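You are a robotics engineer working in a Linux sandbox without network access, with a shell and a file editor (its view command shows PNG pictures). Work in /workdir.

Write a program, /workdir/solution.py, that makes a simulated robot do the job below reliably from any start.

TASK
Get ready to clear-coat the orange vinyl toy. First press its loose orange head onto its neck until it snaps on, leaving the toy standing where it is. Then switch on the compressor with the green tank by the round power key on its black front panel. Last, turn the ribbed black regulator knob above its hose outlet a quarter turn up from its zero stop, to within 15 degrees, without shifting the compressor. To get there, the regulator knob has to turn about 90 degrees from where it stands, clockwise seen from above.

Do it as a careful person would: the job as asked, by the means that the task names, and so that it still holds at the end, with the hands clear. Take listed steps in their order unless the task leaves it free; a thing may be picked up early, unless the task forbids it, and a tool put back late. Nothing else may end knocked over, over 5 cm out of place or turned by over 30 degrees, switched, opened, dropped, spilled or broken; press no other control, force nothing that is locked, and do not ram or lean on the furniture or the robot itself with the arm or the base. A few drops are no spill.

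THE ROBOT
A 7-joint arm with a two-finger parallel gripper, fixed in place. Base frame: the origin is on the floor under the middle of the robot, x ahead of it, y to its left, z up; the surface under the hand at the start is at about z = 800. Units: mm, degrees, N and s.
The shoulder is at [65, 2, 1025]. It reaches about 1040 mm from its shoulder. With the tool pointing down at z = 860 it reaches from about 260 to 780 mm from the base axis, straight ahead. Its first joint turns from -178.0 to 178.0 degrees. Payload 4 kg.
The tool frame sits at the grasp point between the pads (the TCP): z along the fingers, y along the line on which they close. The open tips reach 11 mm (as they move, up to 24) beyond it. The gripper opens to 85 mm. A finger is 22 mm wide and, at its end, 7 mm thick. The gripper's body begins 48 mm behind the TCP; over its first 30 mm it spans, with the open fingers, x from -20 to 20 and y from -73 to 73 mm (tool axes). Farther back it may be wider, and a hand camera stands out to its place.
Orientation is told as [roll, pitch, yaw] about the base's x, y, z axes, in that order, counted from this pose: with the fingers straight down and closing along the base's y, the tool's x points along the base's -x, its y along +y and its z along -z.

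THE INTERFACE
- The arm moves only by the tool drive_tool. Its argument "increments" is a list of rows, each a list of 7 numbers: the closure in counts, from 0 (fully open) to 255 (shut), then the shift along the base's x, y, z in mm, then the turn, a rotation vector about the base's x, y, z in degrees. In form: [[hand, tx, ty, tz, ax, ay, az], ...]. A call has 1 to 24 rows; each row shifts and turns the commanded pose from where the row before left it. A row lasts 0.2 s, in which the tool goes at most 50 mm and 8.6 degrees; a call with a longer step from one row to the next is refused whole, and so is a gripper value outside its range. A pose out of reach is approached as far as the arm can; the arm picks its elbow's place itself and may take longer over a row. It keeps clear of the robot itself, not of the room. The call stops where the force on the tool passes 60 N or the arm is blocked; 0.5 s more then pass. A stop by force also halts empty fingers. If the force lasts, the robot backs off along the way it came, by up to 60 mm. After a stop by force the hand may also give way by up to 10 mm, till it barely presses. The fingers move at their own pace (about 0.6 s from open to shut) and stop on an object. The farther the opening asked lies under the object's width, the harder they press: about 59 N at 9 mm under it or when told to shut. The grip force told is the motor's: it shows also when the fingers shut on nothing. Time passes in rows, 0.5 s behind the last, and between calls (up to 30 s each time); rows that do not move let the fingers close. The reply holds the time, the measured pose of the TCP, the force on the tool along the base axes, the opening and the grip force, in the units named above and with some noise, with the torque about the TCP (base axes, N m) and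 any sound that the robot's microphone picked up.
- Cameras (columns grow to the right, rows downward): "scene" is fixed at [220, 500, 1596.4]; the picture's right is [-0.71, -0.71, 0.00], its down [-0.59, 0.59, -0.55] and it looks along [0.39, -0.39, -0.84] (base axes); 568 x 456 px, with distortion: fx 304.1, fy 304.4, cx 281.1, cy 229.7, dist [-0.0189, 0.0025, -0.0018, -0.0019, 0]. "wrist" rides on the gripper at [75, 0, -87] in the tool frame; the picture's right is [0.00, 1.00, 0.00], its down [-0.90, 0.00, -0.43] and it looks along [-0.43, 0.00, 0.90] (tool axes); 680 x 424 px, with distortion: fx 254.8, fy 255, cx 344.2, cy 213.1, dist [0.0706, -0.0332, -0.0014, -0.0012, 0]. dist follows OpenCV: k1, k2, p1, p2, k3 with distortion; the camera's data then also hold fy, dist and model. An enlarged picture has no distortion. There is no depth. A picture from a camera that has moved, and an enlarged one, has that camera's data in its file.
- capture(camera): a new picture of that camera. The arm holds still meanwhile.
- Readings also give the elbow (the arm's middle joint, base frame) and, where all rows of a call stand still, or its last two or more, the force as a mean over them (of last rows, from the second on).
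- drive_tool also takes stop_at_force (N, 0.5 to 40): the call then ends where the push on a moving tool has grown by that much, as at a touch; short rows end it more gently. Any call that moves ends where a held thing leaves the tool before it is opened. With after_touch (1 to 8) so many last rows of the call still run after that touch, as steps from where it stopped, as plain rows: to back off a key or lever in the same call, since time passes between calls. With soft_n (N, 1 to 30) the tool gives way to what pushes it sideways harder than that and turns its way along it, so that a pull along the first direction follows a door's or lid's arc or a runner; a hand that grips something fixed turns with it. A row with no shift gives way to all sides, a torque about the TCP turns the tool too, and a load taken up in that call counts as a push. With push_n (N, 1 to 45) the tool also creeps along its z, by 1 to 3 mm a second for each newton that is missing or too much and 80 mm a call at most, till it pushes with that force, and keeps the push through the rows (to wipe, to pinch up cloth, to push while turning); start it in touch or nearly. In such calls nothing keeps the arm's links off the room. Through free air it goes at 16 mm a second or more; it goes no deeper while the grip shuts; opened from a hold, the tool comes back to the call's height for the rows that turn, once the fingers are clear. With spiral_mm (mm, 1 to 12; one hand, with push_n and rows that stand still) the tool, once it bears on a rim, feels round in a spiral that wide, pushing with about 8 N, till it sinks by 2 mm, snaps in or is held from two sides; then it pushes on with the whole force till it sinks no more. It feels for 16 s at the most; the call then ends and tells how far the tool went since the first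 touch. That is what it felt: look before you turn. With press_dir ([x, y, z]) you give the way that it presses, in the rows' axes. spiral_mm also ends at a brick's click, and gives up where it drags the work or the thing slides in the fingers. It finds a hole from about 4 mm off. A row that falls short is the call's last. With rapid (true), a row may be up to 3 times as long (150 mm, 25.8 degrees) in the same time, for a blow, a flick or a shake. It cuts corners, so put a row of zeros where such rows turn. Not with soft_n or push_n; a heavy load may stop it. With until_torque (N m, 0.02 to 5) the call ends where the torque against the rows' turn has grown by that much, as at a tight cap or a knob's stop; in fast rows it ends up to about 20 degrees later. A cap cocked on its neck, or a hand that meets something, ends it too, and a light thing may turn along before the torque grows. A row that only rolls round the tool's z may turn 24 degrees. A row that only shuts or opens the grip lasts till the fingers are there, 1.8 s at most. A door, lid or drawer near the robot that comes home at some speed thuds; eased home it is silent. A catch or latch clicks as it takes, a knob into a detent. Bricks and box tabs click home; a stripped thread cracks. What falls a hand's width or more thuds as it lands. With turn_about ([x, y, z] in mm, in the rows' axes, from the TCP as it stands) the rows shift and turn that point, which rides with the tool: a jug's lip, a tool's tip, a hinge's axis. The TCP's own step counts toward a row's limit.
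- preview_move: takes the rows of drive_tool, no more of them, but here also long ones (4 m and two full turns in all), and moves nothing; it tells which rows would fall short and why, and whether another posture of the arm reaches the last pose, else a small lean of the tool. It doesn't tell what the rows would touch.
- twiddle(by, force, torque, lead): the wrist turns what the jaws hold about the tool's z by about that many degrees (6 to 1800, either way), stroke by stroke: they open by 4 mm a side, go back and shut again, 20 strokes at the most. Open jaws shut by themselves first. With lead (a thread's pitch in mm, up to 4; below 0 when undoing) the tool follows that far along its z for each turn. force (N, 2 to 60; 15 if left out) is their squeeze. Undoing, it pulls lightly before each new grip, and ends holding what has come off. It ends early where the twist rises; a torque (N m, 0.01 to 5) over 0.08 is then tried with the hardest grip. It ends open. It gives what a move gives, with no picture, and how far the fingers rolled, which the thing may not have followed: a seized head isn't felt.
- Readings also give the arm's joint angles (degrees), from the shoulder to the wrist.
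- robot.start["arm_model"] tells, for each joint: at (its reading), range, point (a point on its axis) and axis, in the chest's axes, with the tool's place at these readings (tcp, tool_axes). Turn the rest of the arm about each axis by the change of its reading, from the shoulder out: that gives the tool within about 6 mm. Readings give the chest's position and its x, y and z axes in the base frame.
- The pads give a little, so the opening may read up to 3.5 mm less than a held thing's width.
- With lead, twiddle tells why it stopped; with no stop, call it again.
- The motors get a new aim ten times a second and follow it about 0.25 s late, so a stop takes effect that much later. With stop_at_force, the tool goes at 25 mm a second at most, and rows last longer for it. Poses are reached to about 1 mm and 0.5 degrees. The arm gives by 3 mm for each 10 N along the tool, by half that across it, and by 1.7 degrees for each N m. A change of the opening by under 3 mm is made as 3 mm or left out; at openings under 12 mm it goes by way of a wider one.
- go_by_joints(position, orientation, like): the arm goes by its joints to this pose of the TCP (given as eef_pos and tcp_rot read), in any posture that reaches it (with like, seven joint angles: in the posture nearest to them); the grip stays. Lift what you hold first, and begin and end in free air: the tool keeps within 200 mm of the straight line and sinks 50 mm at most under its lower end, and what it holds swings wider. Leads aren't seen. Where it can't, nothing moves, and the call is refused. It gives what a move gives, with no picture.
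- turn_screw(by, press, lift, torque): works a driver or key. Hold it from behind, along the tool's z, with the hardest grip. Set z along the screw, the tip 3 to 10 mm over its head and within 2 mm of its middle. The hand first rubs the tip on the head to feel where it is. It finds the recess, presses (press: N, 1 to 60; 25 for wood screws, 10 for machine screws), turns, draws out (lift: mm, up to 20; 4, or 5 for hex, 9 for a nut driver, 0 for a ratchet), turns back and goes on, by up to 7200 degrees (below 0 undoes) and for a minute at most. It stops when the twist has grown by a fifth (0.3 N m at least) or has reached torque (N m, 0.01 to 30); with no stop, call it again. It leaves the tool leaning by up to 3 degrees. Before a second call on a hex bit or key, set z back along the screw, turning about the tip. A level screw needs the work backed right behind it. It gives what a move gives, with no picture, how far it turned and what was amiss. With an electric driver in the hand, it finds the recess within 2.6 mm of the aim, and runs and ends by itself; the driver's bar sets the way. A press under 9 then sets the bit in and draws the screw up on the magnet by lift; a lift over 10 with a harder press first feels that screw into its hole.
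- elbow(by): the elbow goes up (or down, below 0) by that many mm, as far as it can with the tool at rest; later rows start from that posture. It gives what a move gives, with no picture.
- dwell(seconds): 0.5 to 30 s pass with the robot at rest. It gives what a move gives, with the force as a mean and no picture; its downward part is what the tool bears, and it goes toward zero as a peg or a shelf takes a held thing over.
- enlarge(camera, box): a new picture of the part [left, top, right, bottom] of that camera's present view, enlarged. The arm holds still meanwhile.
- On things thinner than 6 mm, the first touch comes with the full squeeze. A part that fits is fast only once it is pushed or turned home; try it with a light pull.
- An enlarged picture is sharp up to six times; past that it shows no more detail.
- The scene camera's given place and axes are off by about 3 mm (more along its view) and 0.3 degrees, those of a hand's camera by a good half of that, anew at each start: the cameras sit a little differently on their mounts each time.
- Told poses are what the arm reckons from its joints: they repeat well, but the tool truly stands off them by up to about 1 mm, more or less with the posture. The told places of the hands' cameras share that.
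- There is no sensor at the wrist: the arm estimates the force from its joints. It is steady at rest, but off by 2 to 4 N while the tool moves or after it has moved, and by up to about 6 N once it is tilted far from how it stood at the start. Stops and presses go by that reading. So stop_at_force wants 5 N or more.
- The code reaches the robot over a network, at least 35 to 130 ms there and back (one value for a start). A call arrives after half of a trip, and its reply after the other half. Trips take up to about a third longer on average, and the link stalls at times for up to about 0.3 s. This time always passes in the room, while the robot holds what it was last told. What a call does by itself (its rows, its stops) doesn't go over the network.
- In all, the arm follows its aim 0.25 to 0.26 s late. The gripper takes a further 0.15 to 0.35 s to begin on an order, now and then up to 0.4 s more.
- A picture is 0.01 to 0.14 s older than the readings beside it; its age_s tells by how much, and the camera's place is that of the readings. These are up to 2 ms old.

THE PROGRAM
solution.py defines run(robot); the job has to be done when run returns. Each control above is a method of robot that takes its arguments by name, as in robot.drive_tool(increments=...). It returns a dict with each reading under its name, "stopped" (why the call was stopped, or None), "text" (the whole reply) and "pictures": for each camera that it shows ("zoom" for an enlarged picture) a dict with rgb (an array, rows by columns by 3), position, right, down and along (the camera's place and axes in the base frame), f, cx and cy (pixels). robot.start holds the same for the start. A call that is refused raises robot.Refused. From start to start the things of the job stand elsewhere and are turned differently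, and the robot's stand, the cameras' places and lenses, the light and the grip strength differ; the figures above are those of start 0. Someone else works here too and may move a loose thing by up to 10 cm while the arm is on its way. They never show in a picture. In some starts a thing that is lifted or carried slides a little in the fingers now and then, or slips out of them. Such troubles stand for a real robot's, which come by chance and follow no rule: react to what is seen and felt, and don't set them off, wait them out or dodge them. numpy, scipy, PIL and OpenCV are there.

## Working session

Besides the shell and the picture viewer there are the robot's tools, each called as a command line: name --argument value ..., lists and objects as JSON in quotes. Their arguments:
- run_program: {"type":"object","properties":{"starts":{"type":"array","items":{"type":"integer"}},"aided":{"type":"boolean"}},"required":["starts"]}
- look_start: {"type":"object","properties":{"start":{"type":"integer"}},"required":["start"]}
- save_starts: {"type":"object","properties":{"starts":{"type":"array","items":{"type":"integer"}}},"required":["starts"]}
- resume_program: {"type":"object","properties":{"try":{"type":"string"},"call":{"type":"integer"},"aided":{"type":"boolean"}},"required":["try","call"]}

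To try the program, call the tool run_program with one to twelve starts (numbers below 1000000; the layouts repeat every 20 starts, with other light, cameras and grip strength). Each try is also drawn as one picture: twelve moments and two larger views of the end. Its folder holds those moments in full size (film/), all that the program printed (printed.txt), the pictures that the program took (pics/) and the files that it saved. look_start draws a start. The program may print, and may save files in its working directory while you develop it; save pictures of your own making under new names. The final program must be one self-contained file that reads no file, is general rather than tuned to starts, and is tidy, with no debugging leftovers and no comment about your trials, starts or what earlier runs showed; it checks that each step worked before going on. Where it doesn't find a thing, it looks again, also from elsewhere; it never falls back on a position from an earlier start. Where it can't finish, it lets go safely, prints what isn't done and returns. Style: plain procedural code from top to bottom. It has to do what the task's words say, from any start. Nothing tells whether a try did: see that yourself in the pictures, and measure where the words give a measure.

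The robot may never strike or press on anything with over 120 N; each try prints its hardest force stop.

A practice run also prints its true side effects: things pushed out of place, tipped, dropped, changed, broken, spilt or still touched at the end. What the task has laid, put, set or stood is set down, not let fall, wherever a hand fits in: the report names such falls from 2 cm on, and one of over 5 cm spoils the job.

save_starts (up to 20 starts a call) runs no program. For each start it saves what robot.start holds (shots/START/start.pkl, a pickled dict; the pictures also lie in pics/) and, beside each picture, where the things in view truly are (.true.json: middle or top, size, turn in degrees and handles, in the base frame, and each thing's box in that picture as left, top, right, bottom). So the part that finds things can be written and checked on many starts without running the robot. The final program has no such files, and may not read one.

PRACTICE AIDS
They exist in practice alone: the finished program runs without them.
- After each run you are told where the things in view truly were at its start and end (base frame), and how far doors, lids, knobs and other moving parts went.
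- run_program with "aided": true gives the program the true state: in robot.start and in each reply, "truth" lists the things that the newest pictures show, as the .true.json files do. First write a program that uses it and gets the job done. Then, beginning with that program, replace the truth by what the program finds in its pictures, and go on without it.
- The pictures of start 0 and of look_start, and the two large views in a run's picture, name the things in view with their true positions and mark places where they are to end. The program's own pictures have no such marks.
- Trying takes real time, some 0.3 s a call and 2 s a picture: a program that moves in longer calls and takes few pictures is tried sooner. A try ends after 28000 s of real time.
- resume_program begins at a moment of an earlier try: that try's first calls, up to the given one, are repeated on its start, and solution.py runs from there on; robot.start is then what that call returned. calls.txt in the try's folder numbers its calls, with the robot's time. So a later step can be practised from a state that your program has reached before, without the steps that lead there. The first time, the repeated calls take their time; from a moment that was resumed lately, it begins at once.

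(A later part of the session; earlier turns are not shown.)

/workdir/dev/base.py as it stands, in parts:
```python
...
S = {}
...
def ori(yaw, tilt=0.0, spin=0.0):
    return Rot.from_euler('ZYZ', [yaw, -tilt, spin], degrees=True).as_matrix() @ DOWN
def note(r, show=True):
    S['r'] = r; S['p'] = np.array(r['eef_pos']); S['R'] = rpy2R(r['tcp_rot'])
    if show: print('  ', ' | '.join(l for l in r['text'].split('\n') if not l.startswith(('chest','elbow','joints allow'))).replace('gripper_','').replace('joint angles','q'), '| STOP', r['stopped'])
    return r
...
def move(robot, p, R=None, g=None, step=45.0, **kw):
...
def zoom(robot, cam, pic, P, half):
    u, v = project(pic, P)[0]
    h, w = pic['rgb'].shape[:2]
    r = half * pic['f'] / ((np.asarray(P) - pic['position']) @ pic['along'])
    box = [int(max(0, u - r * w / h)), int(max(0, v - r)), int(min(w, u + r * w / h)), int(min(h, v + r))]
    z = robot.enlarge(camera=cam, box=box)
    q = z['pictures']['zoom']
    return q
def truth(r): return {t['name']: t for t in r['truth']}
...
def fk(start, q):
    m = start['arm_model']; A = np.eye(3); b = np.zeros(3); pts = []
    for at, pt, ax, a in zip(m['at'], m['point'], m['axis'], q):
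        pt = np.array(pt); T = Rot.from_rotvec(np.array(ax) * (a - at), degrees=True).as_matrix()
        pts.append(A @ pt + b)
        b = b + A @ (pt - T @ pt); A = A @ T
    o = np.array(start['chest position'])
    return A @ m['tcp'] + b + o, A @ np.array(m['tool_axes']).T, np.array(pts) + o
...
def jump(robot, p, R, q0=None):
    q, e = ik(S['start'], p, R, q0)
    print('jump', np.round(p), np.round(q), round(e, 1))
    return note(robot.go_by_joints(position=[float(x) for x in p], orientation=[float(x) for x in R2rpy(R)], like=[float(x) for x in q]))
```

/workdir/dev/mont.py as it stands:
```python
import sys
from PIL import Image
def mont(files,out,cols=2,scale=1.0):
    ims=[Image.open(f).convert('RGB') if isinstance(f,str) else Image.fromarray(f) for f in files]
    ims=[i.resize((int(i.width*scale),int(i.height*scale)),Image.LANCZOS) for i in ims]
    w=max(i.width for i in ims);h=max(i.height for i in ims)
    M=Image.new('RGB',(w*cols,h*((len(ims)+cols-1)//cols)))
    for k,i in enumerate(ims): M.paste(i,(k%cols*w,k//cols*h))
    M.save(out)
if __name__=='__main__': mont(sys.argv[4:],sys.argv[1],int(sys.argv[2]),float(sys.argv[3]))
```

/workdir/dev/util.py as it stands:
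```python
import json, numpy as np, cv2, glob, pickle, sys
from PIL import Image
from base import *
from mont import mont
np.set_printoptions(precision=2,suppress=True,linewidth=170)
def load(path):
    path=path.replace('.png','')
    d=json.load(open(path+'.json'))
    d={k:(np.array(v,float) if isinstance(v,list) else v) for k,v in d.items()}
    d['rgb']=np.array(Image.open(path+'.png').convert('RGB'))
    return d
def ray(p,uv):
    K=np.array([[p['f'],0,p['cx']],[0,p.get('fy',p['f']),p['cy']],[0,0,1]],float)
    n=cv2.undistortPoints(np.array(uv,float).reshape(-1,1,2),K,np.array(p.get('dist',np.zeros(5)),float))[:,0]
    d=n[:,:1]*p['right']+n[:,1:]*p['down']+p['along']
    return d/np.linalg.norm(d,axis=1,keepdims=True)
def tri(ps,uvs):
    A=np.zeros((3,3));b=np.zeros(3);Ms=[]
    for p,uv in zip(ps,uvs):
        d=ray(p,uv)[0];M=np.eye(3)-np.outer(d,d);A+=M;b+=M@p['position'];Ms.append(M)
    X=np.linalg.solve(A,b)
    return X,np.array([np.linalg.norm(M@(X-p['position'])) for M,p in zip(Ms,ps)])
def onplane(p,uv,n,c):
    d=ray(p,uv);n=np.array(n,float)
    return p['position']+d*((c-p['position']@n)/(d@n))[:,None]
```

View /workdir/m.png

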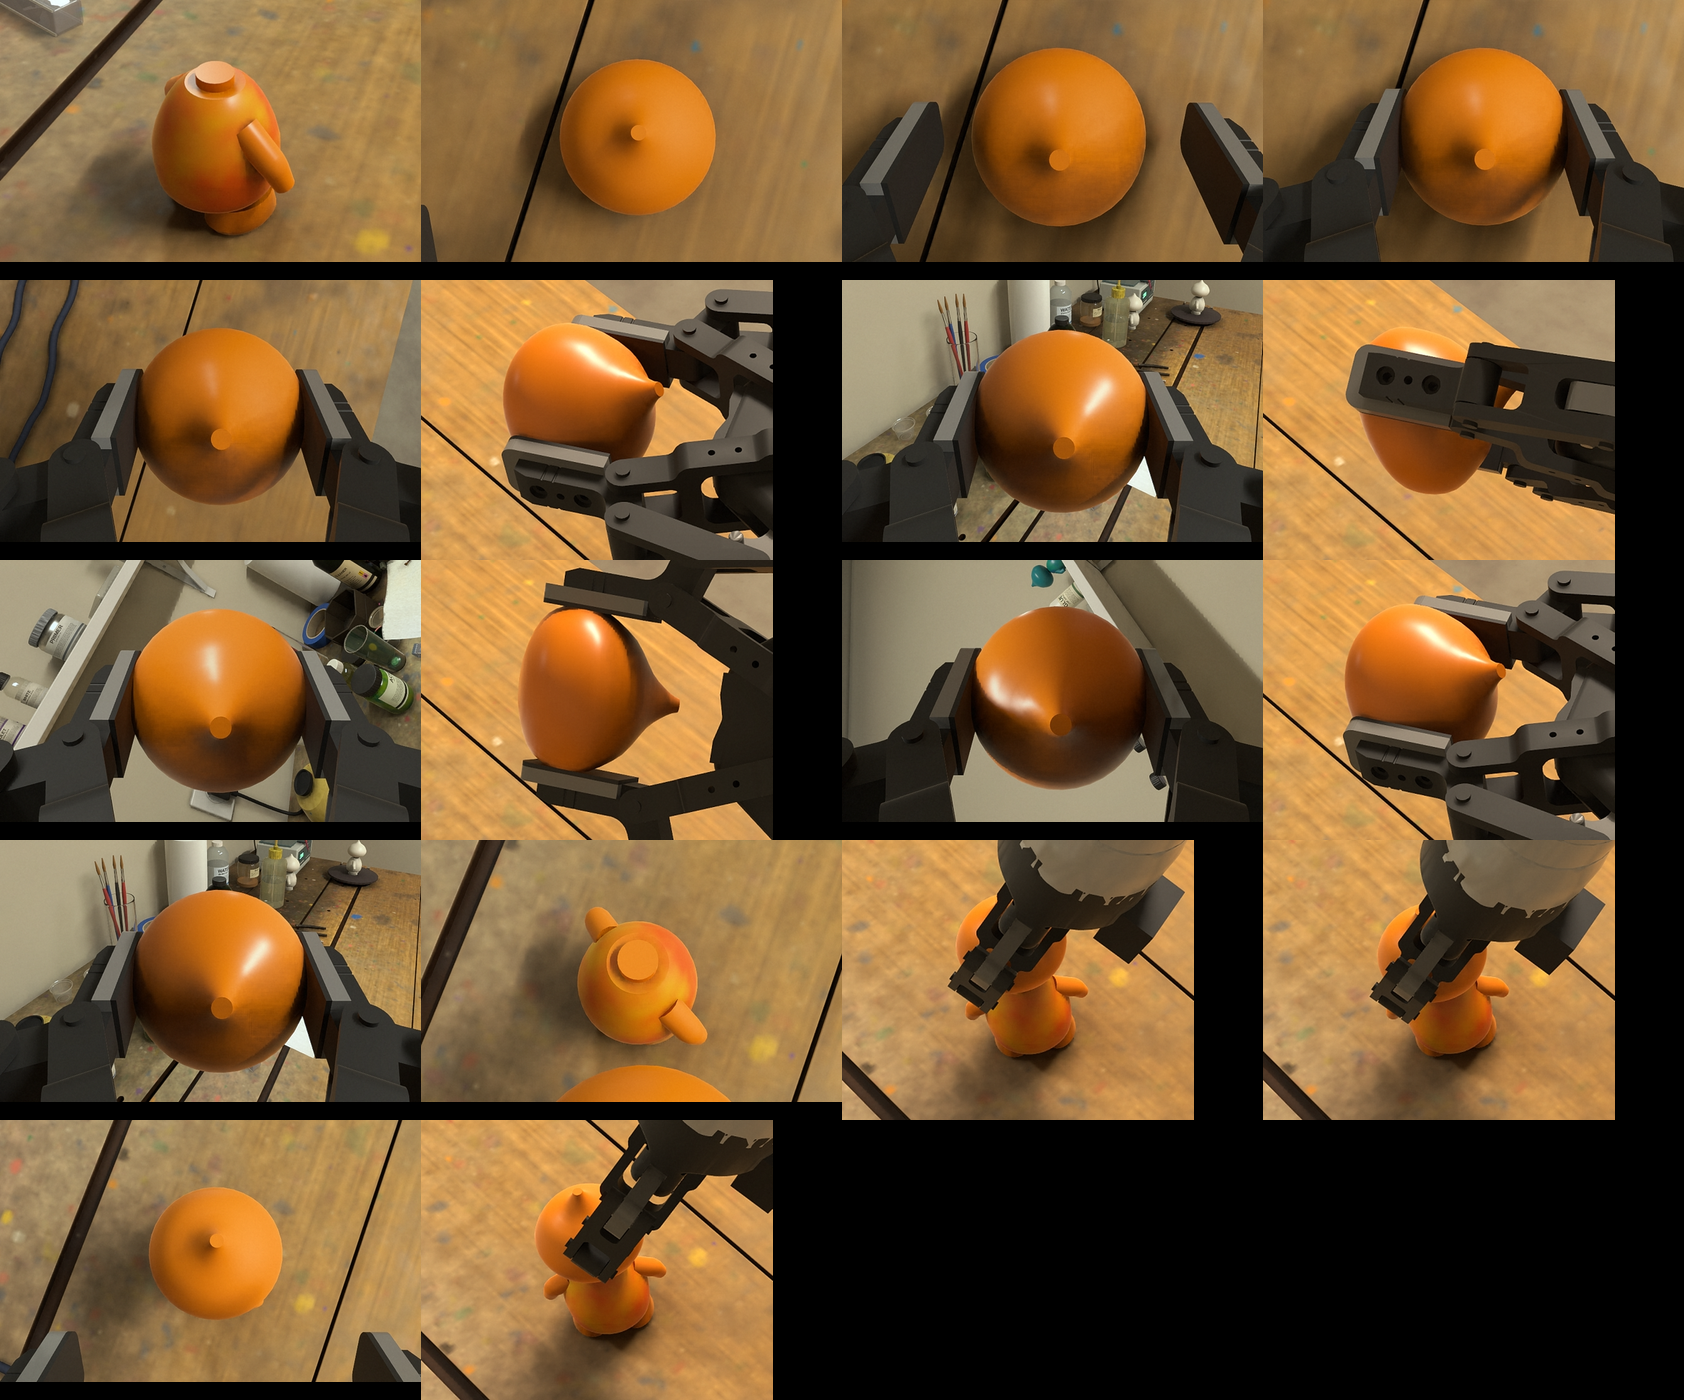

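```bash
cd /workdir; python3 - <<'EOF'
s=open('dev/base.py').read()
s=s.replace("('chest','elbow','joints allow')","('chest','elbow','joint','ft_torque','ft_force' if 'mean force' in r['text'] else '@')")
open('dev/base.py','w').write(s)
EOF
cat dev/base.py > solution.py; cat >> solution.py <<'EOF'
def run(robot):
    S['start']=robot.start
    note(robot.start); S['g']=255
    R=ori(20,30,180)
    top=np.array([740,251,862+24.])-R[:,2]*5
    for off in (5,4,3,2.5,2,1.5,1):
        print('OFF',off)
        move(robot,top+[0.5*off,0.866*off,8],R,step=5)
        r=note(robot.drive_tool(increments=[[255,0,0,-1,0,0,0]]*20,stop_at_force=18))
        if 'snap' in r['text']: print(r.keys()); break
        move(robot,S['p']+[0,0,8],R,step=5)
        t=truth(robot.capture(camera='scene'))
        print([(t[k]['centre'],t[k]['tilt']) for k in t if k.startswith('orange')])
EOF
```

```text
(no output)
```

resume_program --try "005_start0" --call 40 --aided true

```text
start 0: the program ran to its end; ended at 69 s after 10 calls; force stops 0; side effects: toy orange/cap is still touched; picture: runs/006_start0/film.png
truly, at the start (base frame, mm): orange vinyl toy middle [740.0, 251.0, 831.0], turned 60.0 degrees; compressor power key middle [369.0, 586.0, 965.0], slid to -0.0 (shut 0.0, open 2.0); regulator knob middle [500.0, 591.0, 984.0], turned to 0.0 degrees (shut 0.0, open 280.0); orange toy head middle [490.0, 130.0, 828.0], turned 0.0 degrees
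truly, at the end (base frame, mm): orange vinyl toy middle [744.0, 252.0, 831.0], turned 62.0 degrees; compressor power key middle [369.0, 586.0, 965.0], slid to -0.0 (shut 0.0, open 2.0); regulator knob middle [500.0, 591.0, 984.0], turned to 0.0 degrees (shut 0.0, open 280.0); orange toy head middle [743.0, 252.0, 890.0], turned 5.0 degrees; needle case middle [855.0, 434.0, 808.0], turned 159.0 degrees; air valve middle [931.0, 386.0, 806.0], turned 141.0 degrees; chuck nut middle [925.0, 414.0, 804.0], turned -91.0 degrees; airbrush handle middle [976.0, 357.0, 806.0], turned 84.0 degrees; spring guide middle [947.0, 406.0, 805.0], turned 99.0 degrees; needle guide middle [939.0, 429.0, 803.0], turned -84.0 degrees; airbrush trigger middle [918.0, 458.0, 807.0], turned 0.0 degrees; needle cap middle [932.0, 454.0, 803.0], turned 0.0 degrees; needle spring middle [947.0, 442.0, 803.0], turned 98.0 degrees; case cap middle [881.0, 501.0, 808.0], turned 159.0 degrees; nozzle head middle [947.0, 453.0, 804.0], turned -79.0 degrees; green paint jar cap middle [814.0, 547.0, 872.0], turned 75.0 degrees
truly, parts that move: compressor power key slides from 0 (shut) to 2 (open) mm: -0 at the start, -0 to -0 on the way, -0 at the end; regulator knob turns from 0 (shut) to 280 (open) degrees: 0 at the start, 0 to 0 on the way, 0 at the end; spray trigger slides from 0 (shut) to 3 (open) mm: -0 at the start, -0 to -0 on the way, -0 at the end; drain lever turns from 0 (shut) to 90 (open) degrees: -0 at the start, -0 to -0 on the way, -0 at the end
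   8.56 times; it has an f, cx and cy of its own | STOP None
OFF 5
   t: 51.1 | eef_pos: [740.7, 255.0, 898.2] | tcp_rot: [0.1, 29.7, -159.8] | ft_force: [-0.1, 0.3, 0.3] | width: 57.2 | force: 57.8 | STOP None
   t: 55.7 | eef_pos: [741.3, 255.1, 887.3] | tcp_rot: [0.1, 30.2, -159.8] | ft_force: [-2.1, 0.7, 9.2] | width: 57.2 | force: 57.8 | STOP None
   t: 56.6 | eef_pos: [740.2, 255.2, 887.4] | tcp_rot: [0.0, 29.8, -159.8] | ft_force: [-0.9, 1.8, 3.2] | width: 57.2 | force: 58.1 | STOP None
[([741.0, 251.0, 831.0], 0), ([743.0, 255.0, 890.0], 1)]
OFF 4
   t: 57.9 | eef_pos: [739.8, 253.4, 898.2] | tcp_rot: [0.0, 29.8, -160.3] | ft_force: [-1.9, 0.6, 0.3] | width: 57.2 | force: 57.4 | STOP None
   t: 62.5 | eef_pos: [740.8, 253.8, 887.3] | tcp_rot: [-0.1, 30.3, -160.3] | ft_force: [-4.0, 0.4, 11.4] | width: 57.2 | force: 58.3 | STOP None
   t: 63.5 | eef_pos: [739.9, 254.4, 887.2] | tcp_rot: [0.2, 29.6, -160.2] | ft_force: [-1.5, 2.3, 3.2] | width: 57.2 | force: 57.7 | STOP None
[([741.0, 251.0, 831.0], 0), ([742.0, 254.0, 890.0], 1)]
OFF 3
   t: 64.7 | eef_pos: [738.9, 251.5, 896.9] | tcp_rot: [0.1, 29.8, -159.8] | ft_force: [-0.4, 0.9, -1.3] | width: 57.2 | force: 57.8 | STOP None
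   t: 69.3 | eef_pos: [740.7, 251.6, 887.1] | tcp_rot: [0.0, 30.1, -159.8] | ft_force: [-2.7, -0.3, 13.1] | width: 57.2 | force: 58.0 | heard: snap | STOP None
dict_keys(['stopped', 'text', 't', 'eef_pos', 'tcp_rot', 'ft_force', 'ft_torque', 'gripper_width', 'gripper_force', 'joint angles', 'elbow', "joints allow a turn about the tool's z of", 'chest position', 'chest axes', 'heard', 'truth', 'pictures'])
```

```bash
cd /workdir; cat dev/base.py > solution.py; cat >> solution.py <<'EOF'
def run(robot):
    S['start']=robot.start
    note(robot.start,False); S['g']=255
    R=ori(20,30,180)
    top=np.array([740,251,862+24.])-R[:,2]*5
    for off in (5,4,3,2.5,2,1.5,1):
        print('OFF',off)
        move(robot,top+[-0.342*off,0.94*off,3],R,step=5)
        r=note(robot.drive_tool(increments=[[255,0,0,0,0,0,0]]*10,push_n=22,press_dir=[0,0,-1]))
        if 'snap' in r['text']: break
        move(robot,S['p']+[0,0,20],R,step=5)
        t=truth(robot.capture(camera='scene'))
        print([(t[k]['centre'],t[k]['tilt']) for k in t if k.startswith('orange')])
    r=note(robot.drive_tool(increments=[[255,0,0,0,0,0,0]]*10,push_n=45,press_dir=[0,0,-1]))
    note(robot.dwell(seconds=1))
    t=truth(robot.capture(camera='scene'))
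    print([(t[k]['centre'],t[k]['tilt']) for k in t if k.startswith('orange')])
    note(robot.drive_tool(increments=[[255,0,0,0,0,0,0]]*2))
    note(robot.drive_tool(increments=[[255,0,0,0,0,0,0]]*10,push_n=1,press_dir=[0,0,-1]))
EOF
```

```text
(no output)
```

resume_program --try "005_start0" --call 40 --aided true

```text
start 0: the program ran to its end; ended at 95 s after 33 calls; force stops 0; side effects: toy orange/cap is still touched; picture: runs/007_start0/film.png
truly, at the start (base frame, mm): orange vinyl toy middle [740.0, 251.0, 831.0], turned 60.0 degrees; compressor power key middle [369.0, 586.0, 965.0], slid to -0.0 (shut 0.0, open 2.0); regulator knob middle [500.0, 591.0, 984.0], turned to 0.0 degrees (shut 0.0, open 280.0); orange toy head middle [490.0, 130.0, 828.0], turned 0.0 degrees
truly, at the end (base frame, mm): orange vinyl toy middle [755.0, 253.0, 831.0], turned 57.0 degrees; compressor power key middle [369.0, 586.0, 965.0], slid to -0.0 (shut 0.0, open 2.0); regulator knob middle [500.0, 591.0, 984.0], turned to 0.0 degrees (shut 0.0, open 280.0); orange toy head middle [746.0, 254.0, 890.0], turned 5.0 degrees; needle case middle [855.0, 434.0, 808.0], turned 159.0 degrees; air valve middle [931.0, 386.0, 806.0], turned 141.0 degrees; chuck nut middle [925.0, 414.0, 804.0], turned -91.0 degrees; airbrush handle middle [976.0, 357.0, 806.0], turned 84.0 degrees; spring guide middle [947.0, 406.0, 805.0], turned 99.0 degrees; needle guide middle [939.0, 429.0, 803.0], turned -84.0 degrees; airbrush trigger middle [918.0, 458.0, 807.0], turned 0.0 degrees; needle cap middle [932.0, 454.0, 803.0], turned 0.0 degrees; needle spring middle [947.0, 442.0, 803.0], turned 98.0 degrees; case cap middle [881.0, 501.0, 808.0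], turned 159.0 degrees; nozzle head middle [947.0, 453.0, 804.0], turned -79.0 degrees; green paint jar cap middle [814.0, 547.0, 872.0], turned 75.0 degrees
truly, parts that move: compressor power key slides from 0 (shut) to 2 (open) mm: -0 at the start, -0 to -0 on the way, -0 at the end; regulator knob turns from 0 (shut) to 280 (open) degrees: 0 at the start, 0 to 0 on the way, 0 at the end
3] | width: 57.2 | force: 58.0 | STOP None
[([745.0, 251.0, 831.0], 0), ([740.0, 252.0, 890.0], 1)]
OFF 2
   t: 72.9 | eef_pos: [737.3, 253.1, 891.6] | tcp_rot: [-0.1, 29.6, -160.3] | ft_force: [-0.6, 1.1, -0.2] | width: 57.2 | force: 58.1 | STOP None
   t: 75.5 | eef_pos: [739.8, 252.8, 886.4] | tcp_rot: [-0.1, 30.9, -160.4] | mean force: [-4.17, -0.66, 16.11] | width: 57.2 | force: 57.9 | STOP None
   t: 76.8 | eef_pos: [736.8, 252.5, 886.6] | tcp_rot: [-0.1, 29.1, -160.0] | ft_force: [0.2, 1.2, 0.8] | width: 57.2 | force: 57.3 | STOP None
[([746.0, 251.0, 831.0], 0), ([739.0, 253.0, 890.0], 2)]
OFF 1.5
   t: 77.9 | eef_pos: [737.0, 252.3, 893.8] | tcp_rot: [0.2, 29.6, -159.9] | ft_force: [0.1, 0.6, -0.5] | width: 57.2 | force: 58.0 | STOP None
   t: 80.5 | eef_pos: [740.7, 252.9, 886.2] | tcp_rot: [0.0, 31.0, -160.0] | mean force: [-4.77, -0.31, 15.48] | width: 57.2 | force: 58.0 | STOP None
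   t: 81.8 | eef_pos: [737.2, 251.4, 886.5] | tcp_rot: [0.0, 29.1, -159.6] | ft_force: [-0.5, 1.8, 1.5] | width: 57.2 | force: 57.8 | STOP None
[([747.0, 251.0, 831.0], 0), ([740.0, 251.0, 890.0], 2)]
OFF 1
   t: 82.9 | eef_pos: [737.5, 251.1, 894.1] | tcp_rot: [0.3, 29.8, -159.9] | ft_force: [0.0, 0.5, 0.0] | width: 57.2 | force: 57.5 | STOP None
   t: 85.5 | eef_pos: [740.5, 251.8, 886.2] | tcp_rot: [0.1, 31.0, -160.0] | mean force: [-5.58, -0.39, 15.25] | width: 57.2 | force: 58.2 | STOP None
   t: 86.9 | eef_pos: [737.8, 251.4, 886.5] | tcp_rot: [0.3, 28.9, -160.1] | ft_force: [-0.2, 0.3, 3.0] | width: 57.2 | force: 57.7 | STOP None
[([748.0, 251.0, 831.0], 0), ([740.0, 252.0, 890.0], 2)]
   t: 90.0 | eef_pos: [744.1, 254.0, 882.8] | tcp_rot: [0.2, 31.7, -160.0] | mean force: [-8.14, -1.48, 29.67] | width: 57.2 | force: 57.6 | stops so far: 1 | stopped in row 10: the arm was blocked; the commanded pose is now the measured one | STOP stopped in row 10: the arm was blocked; the commanded pose is now the measured one
   t: 91.6 | eef_pos: [744.4, 254.1, 882.8] | tcp_rot: [0.2, 31.8, -160.0] | mean force: [-1.1, 0.25, 2.91] | width: 57.2 | force: 57.6 | stops so far: 1 | STOP None
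[([755.0, 253.0, 831.0], 0), ([746.0, 254.0, 890.0], 0)]
   t: 92.7 | eef_pos: [744.4, 254.1, 882.8] | tcp_rot: [0.2, 31.8, -160.0] | mean force: [-1.08, 0.24, 2.94] | width: 57.2 | force: 57.1 | stops so far: 1 | STOP None
   t: 95.3 | eef_pos: [744.4, 253.8, 882.9] | tcp_rot: [0.2, 31.8, -160.0] | mean force: [-0.25, -0.09, 1.02] | width: 57.2 | force: 57.8 | stops so far: 1 | STOP None
```

```bash
cd /workdir; head -21 runs/007_start0/printed.txt | sed 's/| width.*//' | cut -c1-200; cat > t.py <<'EOF'
import sys; sys.path.insert(0,'dev')
from util import *
st=pickle.load(open('shots/0/start.pkl','rb'))
def C(q,k):
    q=np.array(q,float);p,R,_=fk(st,q);J=[]
    for i in range(7):
        d=q.copy();d[i]+=0.01;a,B,_=fk(st,d)
        J.append(np.r_[(a-p)/1000,Rot.from_matrix(B@R.T).as_rotvec()]/np.radians(0.01))
    J=np.array(J).T
    return J@np.diag(1/np.array(k,float))@J.T
for k in ([1000]*4+[250]*3,[1000]*4+[500]*3,[1000]*7):
    c=C([29.5,46,17.1,76.6,-23.9,30.2,16.7],k)
    print(c[:3,:3]*1000, np.degrees(c[3:,2]))
    for F in ([-5.5,-.5,18.4],[-4.5,-1.3,16]): print(c[:3,:3]@F*1000,np.degrees(c[3:,:3]@F))
EOF
python3 t.py
```

```text
OFF 5
   t: 51.1 | eef_pos: [736.3, 256.0, 894.0] | tcp_rot: [0.1, 29.8, -159.7] | ft_force: [0.0, 0.0, 0.7] 
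   t: 53.7 | eef_pos: [738.7, 256.5, 886.9] | tcp_rot: [0.1, 30.8, -159.8] | mean force: [-3.91, -0.04, 15.73] 
   t: 55.0 | eef_pos: [736.4, 255.0, 887.1] | tcp_rot: [0.3, 29.0, -160.2] | ft_force: [0.7, 1.8, 1.1] 
[([742.0, 251.0, 831.0], 0), ([739.0, 255.0, 890.0], 1)]
OFF 4
   t: 56.9 | eef_pos: [736.0, 254.9, 894.3] | tcp_rot: [-0.2, 30.0, -159.9] | ft_force: [-1.1, 1.0, 0.9] 
   t: 59.4 | eef_pos: [738.7, 255.7, 886.8] | tcp_rot: [-0.1, 31.2, -159.9] | mean force: [-4.77, -0.37, 15.03] 
   t: 60.8 | eef_pos: [736.0, 254.4, 887.1] | tcp_rot: [0.0, 29.0, -159.9] | ft_force: [-1.3, 0.7, 3.0] 
[([743.0, 251.0, 831.0], 0), ([739.0, 255.0, 890.0], 2)]
OFF 3
   t: 62.1 | eef_pos: [736.4, 252.5, 891.1] | tcp_rot: [0.0, 30.0, -159.8] | ft_force: [-1.5, 1.5, 0.9] 
   t: 64.7 | eef_pos: [739.4, 254.1, 886.5] | tcp_rot: [-0.1, 31.2, -159.9] | mean force: [-5.41, -0.48, 16.05] 
   t: 66.0 | eef_pos: [736.1, 253.2, 887.1] | tcp_rot: [0.0, 28.8, -160.2] | ft_force: [-1.2, 2.2, 3.0] 
[([744.0, 251.0, 831.0], 0), ([739.0, 254.0, 890.0], 2)]
OFF 2.5
   t: 67.1 | eef_pos: [737.3, 252.7, 892.2] | tcp_rot: [0.2, 29.6, -160.1] | ft_force: [-1.3, 1.8, 0.2] 
   t: 69.7 | eef_pos: [739.6, 253.0, 886.5] | tcp_rot: [0.0, 30.8, -160.2] | mean force: [-4.99, -0.56, 15.87] 
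   t: 71.8 | eef_pos: [737.3, 251.8, 886.9] | tcp_rot: [0.1, 29.2, -159.7] | ft_force: [-0.6, 1.3, 1.3] 
[([745.0, 251.0, 831.0], 0), ([740.0, 252.0, 890.0], 1)]
OFF 2
[[ 0.57 -0.21  0.42]
 [-0.21  0.91  0.11]
 [ 0.42  0.11  0.78]] [ 0.03 -0.09 -0.01]
[ 4.68  2.76 11.91] [ 0.53 -1.18  0.02]
[ 4.42  1.56 10.38] [ 0.42 -1.05 -0.03]
[[ 0.42 -0.21  0.34]
 [-0.21  0.86  0.1 ]
 [ 0.34  0.1   0.73]] [ 0.03 -0.08 -0.  ]
[ 4.03  2.63 11.53] [ 0.48 -1.05  0.07]
[ 3.8   1.48 10.03] [ 0.38 -0.93  0.  ]
[[ 0.35 -0.21  0.3 ]
 [-0.21  0.84  0.1 ]
 [ 0.3   0.1   0.71]] [ 0.03 -0.07  0.  ]
[ 3.7   2.56 11.34] [ 0.45 -0.98  0.09]
[3.5  1.44 9.86] [ 0.37 -0.87  0.02]
```

```bash
cd /workdir; cat >> dev/base.py <<'EOF'
def wz(robot,P,half):
    pic=robot.capture(camera='wrist')['pictures']['wrist']
    return zoom(robot,'wrist',pic,P,half)
def compliance(q,k=(700,700,700,700,250,250,250)):
    st=S['start']
    q=np.array(q,float);p,R,_=fk(st,q);J=[]
    for i in range(7):
        d=q.copy();d[i]+=0.01;a,B,_=fk(st,d)
        J.append(np.r_[(a-p)/1000,Rot.from_matrix(B@R.T).as_rotvec()]/np.radians(0.01))
    J=np.array(J).T
    c=J@np.diag(1/np.array(k,float))@J.T
    return np.vstack([c[:3,:3]*1000,np.degrees(c[3:,:3])])
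EOF
cat dev/base.py > solution.py; cat >> solution.py <<'EOF'
def run(robot):
    S['start']=robot.start
    print(robot.start.keys())
    if 'arm_model' not in robot.start: S['start']=dict(robot.start,arm_model=MODEL)
    note(robot.start,False); S['g']=0
    key=np.array([369,584,965.]); knob=np.array([500,591,988.5])
    move(robot,S['p']+[0,0,80])
    R=ori(90,70,180)
    touch=key-R@[10,0,24]
    jump(robot,touch+[0,-100,60],R,[37,34,0,118,69,-51,-29])
    wz(robot,[430,587,990],70)
    move(robot,touch+[0,-40,0],R,g=255,step=20)
    wz(robot,[400,587,990],50)
    move(robot,touch+[0,-5,0],R,step=10)
    print(touch,S['r']['joint angles'])
    note(robot.drive_tool(increments=[[255,0,1,0,0,0,0]]*5))
    c=compliance(S['r']['joint angles'])[:,1]; print(c)
    n=0
    for i in range(10):
        r=note(robot.drive_tool(increments=[[255]+list(map(float,c))]*2+[[255,0,0,0,0,0,0]]*2)); n+=2
        if r.get('heard'): break
    note(robot.drive_tool(increments=[[255]+list(map(float,-c*n/4))]*4))
    move(robot,touch+[0,-40,0],R,step=20)
    wz(robot,[400,587,990],50)
    note(robot.dwell(seconds=3))
    wz(robot,[400,587,990],50)
    R=ori(110,62,180)
    grip=knob-R[:,2]*15
    move(robot,touch+[0,-70,30],step=20)
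    move(robot,grip-R[:,2]*70,R,g=112)
    wz(robot,knob,40)
    move(robot,grip,R,step=15)
    for k in range(3):
        move(robot,grip,R,step=15)
        print(grip,S['r']['joint angles'])
        wz(robot,knob,35)
        note(robot.drive_tool(increments=[[175,0,0,0,0,0,0]]*2))
        r=note(robot.drive_tool(increments=[[175,0,0,0,0,0,-3]]*10,turn_about=list(map(float,knob-S['p']))))
        print(r['ft_torque'],S['r']['joint angles'])
        wz(robot,knob,35)
        sc=robot.capture(camera='scene'); print(truth(sc).get('regulator knob'))
        zoom(robot,'scene',sc['pictures']['scene'],knob,80)
        note(robot.drive_tool(increments=[[112,0,0,0,0,0,0]]*2))
        if k<2: note(robot.drive_tool(increments=[[112,0,0,0,0,0,5]]*6,turn_about=list(map(float,knob-S['p']))))
    move(robot,S['p']-S['R'][:,2]*70,step=20)
    wz(robot,[450,587,990],60)
EOF
python3 -c "
import pickle;print('MODEL=',pickle.load(open('shots/0/start.pkl','rb'))['arm_model'])" >> solution.py
```

```text
(no output)
```

resume_program --try "005_start0" --call 59 --aided true

```text
start 0: the program ran to its end; ended at 126 s after 59 calls; force stops 0; side effects: none; picture: runs/008_start0/film.png
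truly, at the start (base frame, mm): orange vinyl toy middle [740.0, 251.0, 831.0], turned 60.0 degrees; compressor power key middle [369.0, 586.0, 965.0], slid to -0.0 (shut 0.0, open 2.0); regulator knob middle [500.0, 591.0, 984.0], turned to 0.0 degrees (shut 0.0, open 280.0); orange toy head middle [490.0, 130.0, 828.0], turned 0.0 degrees
truly, at the end (base frame, mm): orange vinyl toy middle [740.0, 251.0, 831.0], turned 59.0 degrees; compressor power key middle [369.0, 586.0, 965.0], slid to -0.0 (shut 0.0, open 2.0); regulator knob middle [500.0, 591.0, 984.0], turned to 81.1 degrees (shut 0.0, open 280.0); spray trigger middle [450.0, 425.0, 897.0], slid to -0.0 (shut 0.0, open 3.0); whole airbrush middle [450.0, 414.0, 877.0], turned 0.0 degrees; compressor middle [425.0, 641.0, 952.0], turned 0.0 degrees; drain lever middle [442.0, 578.0, 850.0], turned to -0.0 degrees (shut 0.0, open 90.0); airbrush stand middle [440.0, 425.0, 846.0], turned 0.0 degrees; air hose middle [452.0, 395.0, 813.0]; blue paint bottle cap middle [705.0, 565.0, 865.0], turned 0.0 degrees; mixer pad middle [675.0, 680.0, 868.0], slid to -0.0 (shut 0.0, open 3.0); blue paint bottle middle [705.0, 565.0, 834.0], turned 0.0 degrees; red paint bottle cap middle [755.0, 595.0, 865.0], turned 0.0 degrees; paint mixer middle [675.0, 680.0, 830.0], turned 0.0 degrees; red paint bottle middle [755.0, 595.0, 834.0], turned 0.0 degrees; paint mixer plug middle [650.0, 818.0, 950.0], turned 0.0 degrees
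truly, parts that move: compressor power key slides from 0 (shut) to 2 (open) mm: -0 at the start, -0 to 0.5 on the way, -0 at the end; regulator knob turns from 0 (shut) to 280 (open) degrees: 0 at the start, 0 to 81.1 on the way, 81.1 at the end; spray trigger slides from 0 (shut) to 3 (open) mm: -0 at the start, -0 to -0 on the way, -0 at the end; drain lever turns from 0 (shut) to 90 (open) degrees: -0 at the start, -0 to -0 on the way, -0 at the end; mixer pad slides from 0 (shut) to 3 (open) mm: -0 at the start, -0 to -0 on the way, -0 at the end
.0, 280.0]}
   t: 105.1 | eef_pos: [497.5, 577.9, 995.7] | tcp_rot: [0.3, 62.0, -100.1] | mean force: [-2.02, -1.56, 0.11] | width: 47.2 | force: 0.0 | STOP None
   t: 107.7 | eef_pos: [504.9, 578.5, 996.3] | tcp_rot: [-0.1, 61.9, -70.5] | ft_force: [-1.5, -0.6, 0.3] | width: 47.2 | force: 0.1 | STOP None
   t: 109.2 | eef_pos: [503.4, 578.5, 995.2] | tcp_rot: [-0.1, 61.9, -70.1] | ft_force: [0.1, -1.5, 0.2] | width: 47.2 | force: 0.1 | STOP None
[504.52978793 578.55450994 995.54207344] [33.5, 54.0, 6.0, 60.7, 108.1, -72.5, -71.2]
   t: 110.8 | eef_pos: [504.3, 577.7, 995.9] | tcp_rot: [0.0, 61.9, -69.9] | mean force: [0.49, -1.61, 0.16] | width: 29.2 | force: 16.1 | STOP None
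   t: 113.3 | eef_pos: [496.7, 577.0, 995.4] | tcp_rot: [0.5, 62.2, -99.1] | ft_force: [-0.3, -3.5, -0.6] | width: 29.2 | force: 16.0 | STOP None
[0.34, 0.02, 0.43] [40.2, 39.0, 3.4, 93.4, 79.9, -38.9, -55.7]
{'name': 'regulator knob', 'centre': [500.0, 591.0, 984.0], 'handles': [[500.0, 591.0, 985.0]], 'moves': 'turns', 'axis': [0.0, 0.0, -1.0], 'pivot': [500.0, 591.0, 972.0], 'now': 56.4, 'shut_open': [0.0, 280.0]}
   t: 115.3 | eef_pos: [496.7, 578.0, 995.0] | tcp_rot: [0.5, 62.2, -99.7] | mean force: [0.64, -2.17, -0.67] | width: 48.0 | force: 0.0 | STOP None
   t: 117.0 | eef_pos: [504.1, 577.7, 994.8] | tcp_rot: [0.0, 62.1, -69.7] | ft_force: [-0.7, -0.2, 0.5] | width: 48.0 | force: 0.1 | STOP None
   t: 117.9 | eef_pos: [504.5, 578.8, 995.2] | tcp_rot: [0.0, 62.2, -70.3] | ft_force: [-0.6, -0.2, -0.9] | width: 48.0 | force: 0.1 | STOP None
[504.52978793 578.55450994 995.54207344] [32.9, 53.9, 4.7, 61.0, 108.6, -71.6, -71.1]
   t: 119.5 | eef_pos: [504.1, 578.2, 996.3] | tcp_rot: [0.2, 62.3, -70.1] | mean force: [-2.38, -1.49, 0.88] | width: 30.0 | force: 17.7 | STOP None
   t: 122.0 | eef_pos: [497.2, 578.9, 996.2] | tcp_rot: [-0.1, 62.2, -100.1] | ft_force: [0.0, 1.9, -0.9] | width: 30.0 | force: 17.8 | STOP None
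[0.31, -0.07, 0.42] [40.4, 38.9, 3.4, 93.3, 79.7, -38.5, -56.3]
{'name': 'regulator knob', 'centre': [500.0, 591.0, 984.0], 'handles': [[500.0, 591.0, 985.0]], 'moves': 'turns', 'axis': [0.0, 0.0, -1.0], 'pivot': [500.0, 591.0, 972.0], 'now': 81.1, 'shut_open': [0.0, 280.0]}
   t: 123.8 | eef_pos: [497.2, 578.9, 996.2] | tcp_rot: [-0.1, 62.2, -100.1] | mean force: [0.06, 0.76, -0.98] | width: 47.6 | force: 0.1 | STOP None
   t: 125.3 | eef_pos: [486.9, 517.5, 1028.8] | tcp_rot: [0.0, 62.2, -100.0] | ft_force: [-1.7, -0.5, -0.6] | width: 47.6 | force: 0.0 | STOP None
```

```bash
cd /workdir; head -30 runs/008_start0/printed.txt | sed 's/| STOP None//; s/| width: 0.*force: 5[0-9.]*//' | cut -c1-190;  Z=(runs/008_start0/pics/*zoom*.png); echo ${Z[@]##*/}; python3 dev/mont.py m.png 4 0.62 ${Z[@]: -15:8} ${Z[@]: -4}
```

```text
dict_keys(['stopped', 'text', 't', 'eef_pos', 'tcp_rot', 'ft_force', 'ft_torque', 'gripper_width', 'gripper_force', 'joint angles', 'elbow', 'chest position', 'chest axes', '8.56 times; it h
   t: 71.7 | eef_pos: [698.8, 236.5, 1022.3] | tcp_rot: [0.1, 29.8, -160.1] | ft_force: [-1.3, 0.5, 0.4] | width: 85.2 | force: 0.0 
jump [ 369.  458. 1024.] [ 28.  27.   0. 122.  76. -59. -32.] 0.0
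   t: 77.7 | eef_pos: [368.5, 458.0, 1023.7] | tcp_rot: [0.1, 70.0, -89.9] | ft_force: [-1.1, -1.2, -0.4] | width: 85.2 | force: 0.1 
   t: 79.9 | eef_pos: [369.2, 518.1, 963.6] | tcp_rot: [-0.1, 70.0, -90.2] | ft_force: [-0.1, -0.1, -0.8] | width: 0.0 | force: 46.5 
   t: 81.5 | eef_pos: [369.3, 553.1, 963.6] | tcp_rot: [-0.1, 70.0, -90.3] | ft_force: [-0.1, -0.1, -0.4] | width: 0.0 | force: 46.6 
[369.         558.02717567 963.81155723] [36.5, 39.4, -5.2, 114.3, 61.3, -52.1, -22.7]
   t: 83.1 | eef_pos: [369.8, 557.8, 963.9] | tcp_rot: [0.0, 70.0, -89.7] | ft_force: [-1.5, -0.9, -0.8] | width: 0.0 | force: 46.4 
[-0.32400492  0.36687192  0.32829538  0.0487255  -0.00357799  0.04197342]
   t: 84.5 | eef_pos: [369.0, 558.4, 964.7] | tcp_rot: [0.0, 70.0, -89.7] | mean force: [-1.87, -0.5, -1.51] | width: 0.0 | force: 48.6 
   t: 85.8 | eef_pos: [368.6, 558.4, 965.4] | tcp_rot: [-0.1, 70.0, -89.8] | mean force: [-1.1, -1.89, -1.64] | width: 0.0 | force: 49.4 
   t: 87.2 | eef_pos: [368.5, 559.2, 965.3] | tcp_rot: [0.0, 70.0, -89.8] | mean force: [-0.9, -3.45, -1.02] | width: 0.0 | force: 48.5 | heard: click 
   t: 88.6 | eef_pos: [369.6, 558.4, 964.1] | tcp_rot: [-0.1, 70.0, -89.8] | ft_force: [-1.0, -1.0, -1.9] | width: 0.0 | force: 46.7 
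   t: 89.8 | eef_pos: [369.1, 517.2, 963.5] | tcp_rot: [0.0, 70.0, -90.2] | ft_force: [-0.3, 0.0, -0.5] | width: 0.0 | force: 46.6 
   t: 93.5 | eef_pos: [369.1, 517.5, 963.3] | tcp_rot: [0.0, 70.0, -90.2] | mean force: [-0.25, -0.06, -0.45] | width: 0.0 | force: 46.3 
   t: 94.9 | eef_pos: [369.2, 487.4, 994.1] | tcp_rot: [0.0, 70.0, -90.2] | ft_force: [-1.0, 0.3, -0.4] | width: 0.0 | force: 46.4 
   t: 96.5 | eef_pos: [525.7, 520.9, 1028.1] | tcp_rot: [-0.1, 62.0, -69.9] | ft_force: [-0.7, 0.0, 0.8] | width: 47.2 | force: 0.1 
   t: 98.3 | eef_pos: [504.4, 579.0, 995.7] | tcp_rot: [0.0, 62.0, -69.9] | ft_force: [-1.2, -0.2, 0.1] | width: 47.2 | force: 0.1 
   t: 99.1 | eef_pos: [505.0, 578.3, 996.3] | tcp_rot: [0.0, 62.1, -70.4] | ft_force: [-1.4, 0.1, -0.1] | width: 47.2 | force: 0.0 
[504.52978793 578.55450994 995.54207344] [34.0, 53.7, 7.4, 61.2, 106.8, -72.6, -70.8]
   t: 100.8 | eef_pos: [504.5, 578.0, 996.1] | tcp_rot: [-0.1, 62.0, -70.5] | mean force: [-1.37, -0.06, 0.1] | width: 28.8 | force: 19.6 
   t: 103.4 | eef_pos: [496.8, 577.0, 995.8] | tcp_rot: [0.3, 61.9, -99.6] | ft_force: [-1.9, -2.4, -0.3] | width: 28.4 | force: 19.2 
[0.34, -0.06, 0.62] [41.5, 38.8, 5.1, 93.4, 79.9, -39.3, -56.8]
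{'name': 'regulator knob', 'centre': [500.0, 591.0, 984.0], 'handles': [[500.0, 591.0, 985.0]], 'moves': 'turns', 'axis': [0.0, 0.0, -1.0], 'pivot': [500.0, 591.0, 972.0], 'now': 27.1, 'shut
   t: 105.1 | eef_pos: [497.5, 577.9, 995.7] | tcp_rot: [0.3, 62.0, -100.1] | mean force: [-2.02, -1.56, 0.11] | width: 47.2 | force: 0.0 
   t: 107.7 | eef_pos: [504.9, 578.5, 996.3] | tcp_rot: [-0.1, 61.9, -70.5] | ft_force: [-1.5, -0.6, 0.3] | width: 47.2 | force: 0.1 
   t: 109.2 | eef_pos: [503.4, 578.5, 995.2] | tcp_rot: [-0.1, 61.9, -70.1] | ft_force: [0.1, -1.5, 0.2] | width: 47.2 | force: 0.1 
[504.52978793 578.55450994 995.54207344] [33.5, 54.0, 6.0, 60.7, 108.1, -72.5, -71.2]
   t: 110.8 | eef_pos: [504.3, 577.7, 995.9] | tcp_rot: [0.0, 61.9, -69.9] | mean force: [0.49, -1.61, 0.16] | width: 29.2 | force: 16.1 
   t: 113.3 | eef_pos: [496.7, 577.0, 995.4] | tcp_rot: [0.5, 62.2, -99.1] | ft_force: [-0.3, -3.5, -0.6] | width: 29.2 | force: 16.0 
072_zoom.png 078_zoom.png 081_zoom.png 092_zoom.png 096_zoom.png 100_zoom.png 105_zoom.png 109_zoom.png 111_zoom.png 117_zoom.png 121_zoom.png 123_zoom.png 128_zoom.png 133_zoom.png 135_zoom.png 139_zoom.png
```

View /workdir/m.png

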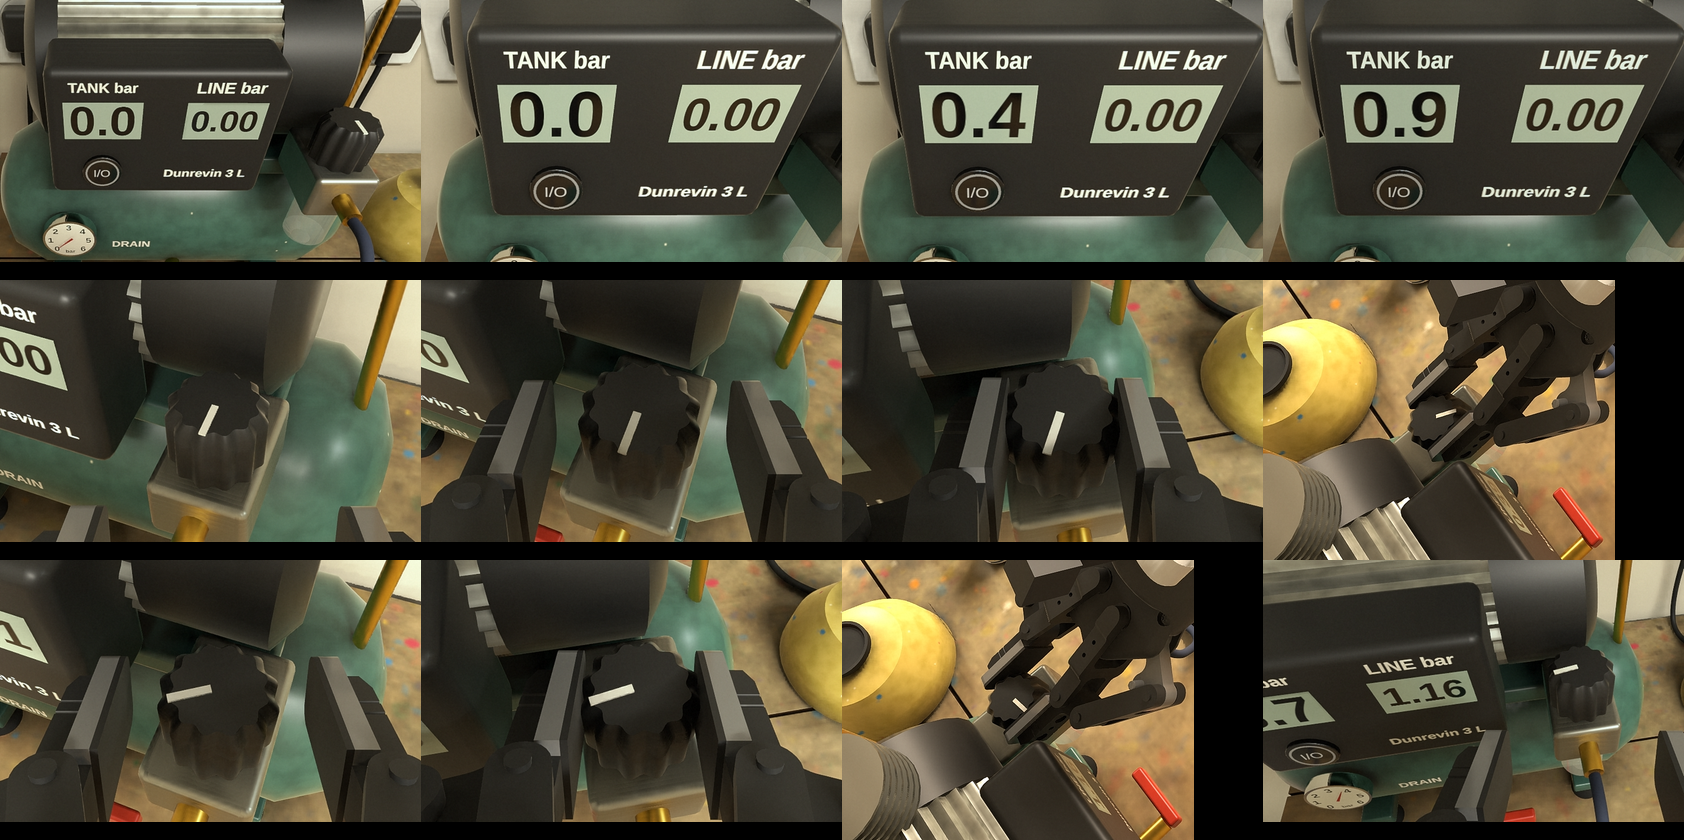

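```bash
cd /workdir; cat > t.py <<'EOF'
import sys; sys.path.insert(0,'dev')
from util import *
from scipy.interpolate import PchipInterpolator as PI
from scipy.ndimage import map_coordinates, gaussian_filter1d
def sil(p,seed):
    im=p['rgb']; f=cv2.GaussianBlur(im.astype(np.float32),(0,0),1)
    o=(2*f[...,0]-f[...,1]-f[...,2])/(f.sum(2)+20)
    m=np.full(o.shape,cv2.GC_PR_BGD,np.uint8); m[o>0.62]=cv2.GC_PR_FGD; m[o>0.75]=cv2.GC_FGD
    cv2.grabCut(im,m,None,np.zeros((1,65)),np.zeros((1,65)),4,cv2.GC_INIT_WITH_MASK)
    c=max(cv2.findContours((m&1).astype(np.uint8),cv2.RETR_EXTERNAL,cv2.CHAIN_APPROX_NONE)[0],key=cv2.contourArea)[:,0].astype(float)
    s=gaussian_filter1d(c,3,axis=0,mode='wrap'); t=np.roll(s,-2,0)-np.roll(s,2,0); t/=np.linalg.norm(t,axis=1,keepdims=True); n=t[:,::-1]*[1,-1]
    ts=np.arange(-3,3.01,.25); q=s[:,None]+n[:,None]*ts[:,None]
    pr=np.stack([map_coordinates(f[...,k],[q[...,1],q[...,0]],order=3) for k in range(3)],-1)
    g=np.linalg.norm(np.gradient(pr,axis=1),axis=2)
    return (s+n*ts[g.argmax(1)][:,None])[::4]
def dist(p,uv,X,ax,hs,rs):
    d=ray(p,uv); C=p['position']-X
    t0=-(C-ax*28)@d.T; ts=t0[:,None]+np.linspace(-40,40,321)
    P=C+d[:,None]*ts[...,None]; h=P@ax; r=np.sqrt(np.maximum((P**2).sum(-1)-h*h,0))
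    F=PI(hs,rs); hc=np.clip(h,hs[0],hs[-1])
    s=(r-F(hc))/np.sqrt(1+F(hc,1)**2)
    return np.maximum(s,np.maximum(h-hs[-1],hs[0]-h)).min(1)
def go(items,hs,r0,name,rmax):
    ps=[load(f'runs/{a}_zoom') for a,_,_ in items]; cs=[sil(p,None) for p in ps]
    n=len(hs)
    def res(x,split=False):
        out=[]
        for i,(p,c,(_,X,ax)) in enumerate(zip(ps,cs,items)):
            y=x[n+5*i:n+5*i+5]; free=ax is not None
            a=np.array(ax if free else [0,0,1.]); e=np.cross(a,[0.3,1,0.1]); e/=np.linalg.norm(e); a=a+0.02*(y[3]*e+y[4]*np.cross(a,e)); a/=np.linalg.norm(a)
            out.append(dist(p,c,np.array(X)+y[:3],a,hs,x[:n]))
            if not split: out.append(y*(0.003 if free else np.array([.15,.15,.15,3,3])))
        if split: return out
        out.append([10*(PI(hs,x[:n])(np.arange(hs[0],hs[-1],.5)).max()-rmax)]); out.append(0.05*(x[:n]-r0))
        return np.concatenate(out)
    x=np.r_[r0,np.zeros(5*len(ps))]
    for fs in (2,0.5,0.15): x=least_squares(res,x,loss='cauchy',f_scale=fs,max_nfev=14,diff_step=None).x
    print(name,list(zip(hs,np.round(x[:n],1).tolist()))); print(x[n:].reshape(-1,5))
    ims=[]
    for p,c,r in zip(ps,cs,res(x,True)):
        im=p['rgb'].copy(); print(np.median(abs(r)))
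        for uv,e in zip(c,r): cv2.circle(im,tuple(np.int32(uv)),2,(0,255,0) if abs(e)<.3 else (0,0,255),-1)
        ims.append(im[:,100:540])
    return ims
R=ori(30,90,45); R0=ori(17,30,180); ax=R@R0.T@[0,0,1]; X=np.array([560,290,1200])+R[:,2]*5-ax*24
H=[490,130,800]; T=[740,251,800]
a=go([('002_start0/pics/004',H,None),('002_start0/pics/007',H,None),('005_start0/pics/010',H,None),('005_start0/pics/032',X,ax)],[0,2,5,10,16,22,28,34,39,43,47,51,56],[13,18,23,27,29.3,29.4,27.5,23.5,18,12,7.5,4.5,2.3],'head',29.5)
b=go([('002_start0/pics/013',T,None),('002_start0/pics/016',T,None),('005_start0/pics/006',T,None),('005_start0/pics/043',T,None)],[8,10,14,20,27,34,41,48,53,57,57.01,62],[12,18,22,24.3,24.5,23.5,21.5,18,14.5,10.5,6.5,6.5],'toy',24.5)
mont(a+b,'m.png',4,0.8)
EOF
time python3 t.py
```

```text
head [(0, 8.7), (2, 15.6), (5, 22.3), (10, 26.7), (16, 29.0), (22, 29.5), (28, 27.2), (34, 23.5), (39, 18.9), (43, 13.0), (47, 8.2), (51, 5.0), (56, 2.5)]
[[ 0.58  1.54  2.87 -0.   -0.  ]
 [-0.83  1.3   2.14  0.   -0.1 ]
 [-0.45 -2.36  1.92 -0.   -0.  ]
 [-0.06 -1.37  3.29 -0.99  0.46]]
0.05056297845177976
0.05032536603807499
0.023172853812940895
0.08585974021330753
toy [(8, -30.9), (10, 21.1), (14, 7.0), (20, 24.0), (27, 24.5), (34, 24.0), (41, 22.0), (48, 19.2), (53, 15.7), (57, -11.4), (57.01, 1.0), (62, 7.9)]
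[[ 1.42  2.14  0.72  0.08  0.76]
 [ 1.23  0.84  1.63  2.29 -0.47]
 [-0.71 -3.17 -1.49  1.2  -0.  ]
 [ 0.6  -2.13  0.25  1.38  1.02]]
0.16208191584673565
0.3475925926633906
0.5714581158281209
0.08828706629308473
real	0m32.397s
user	0m37.429s
sys	0m0.589s
```

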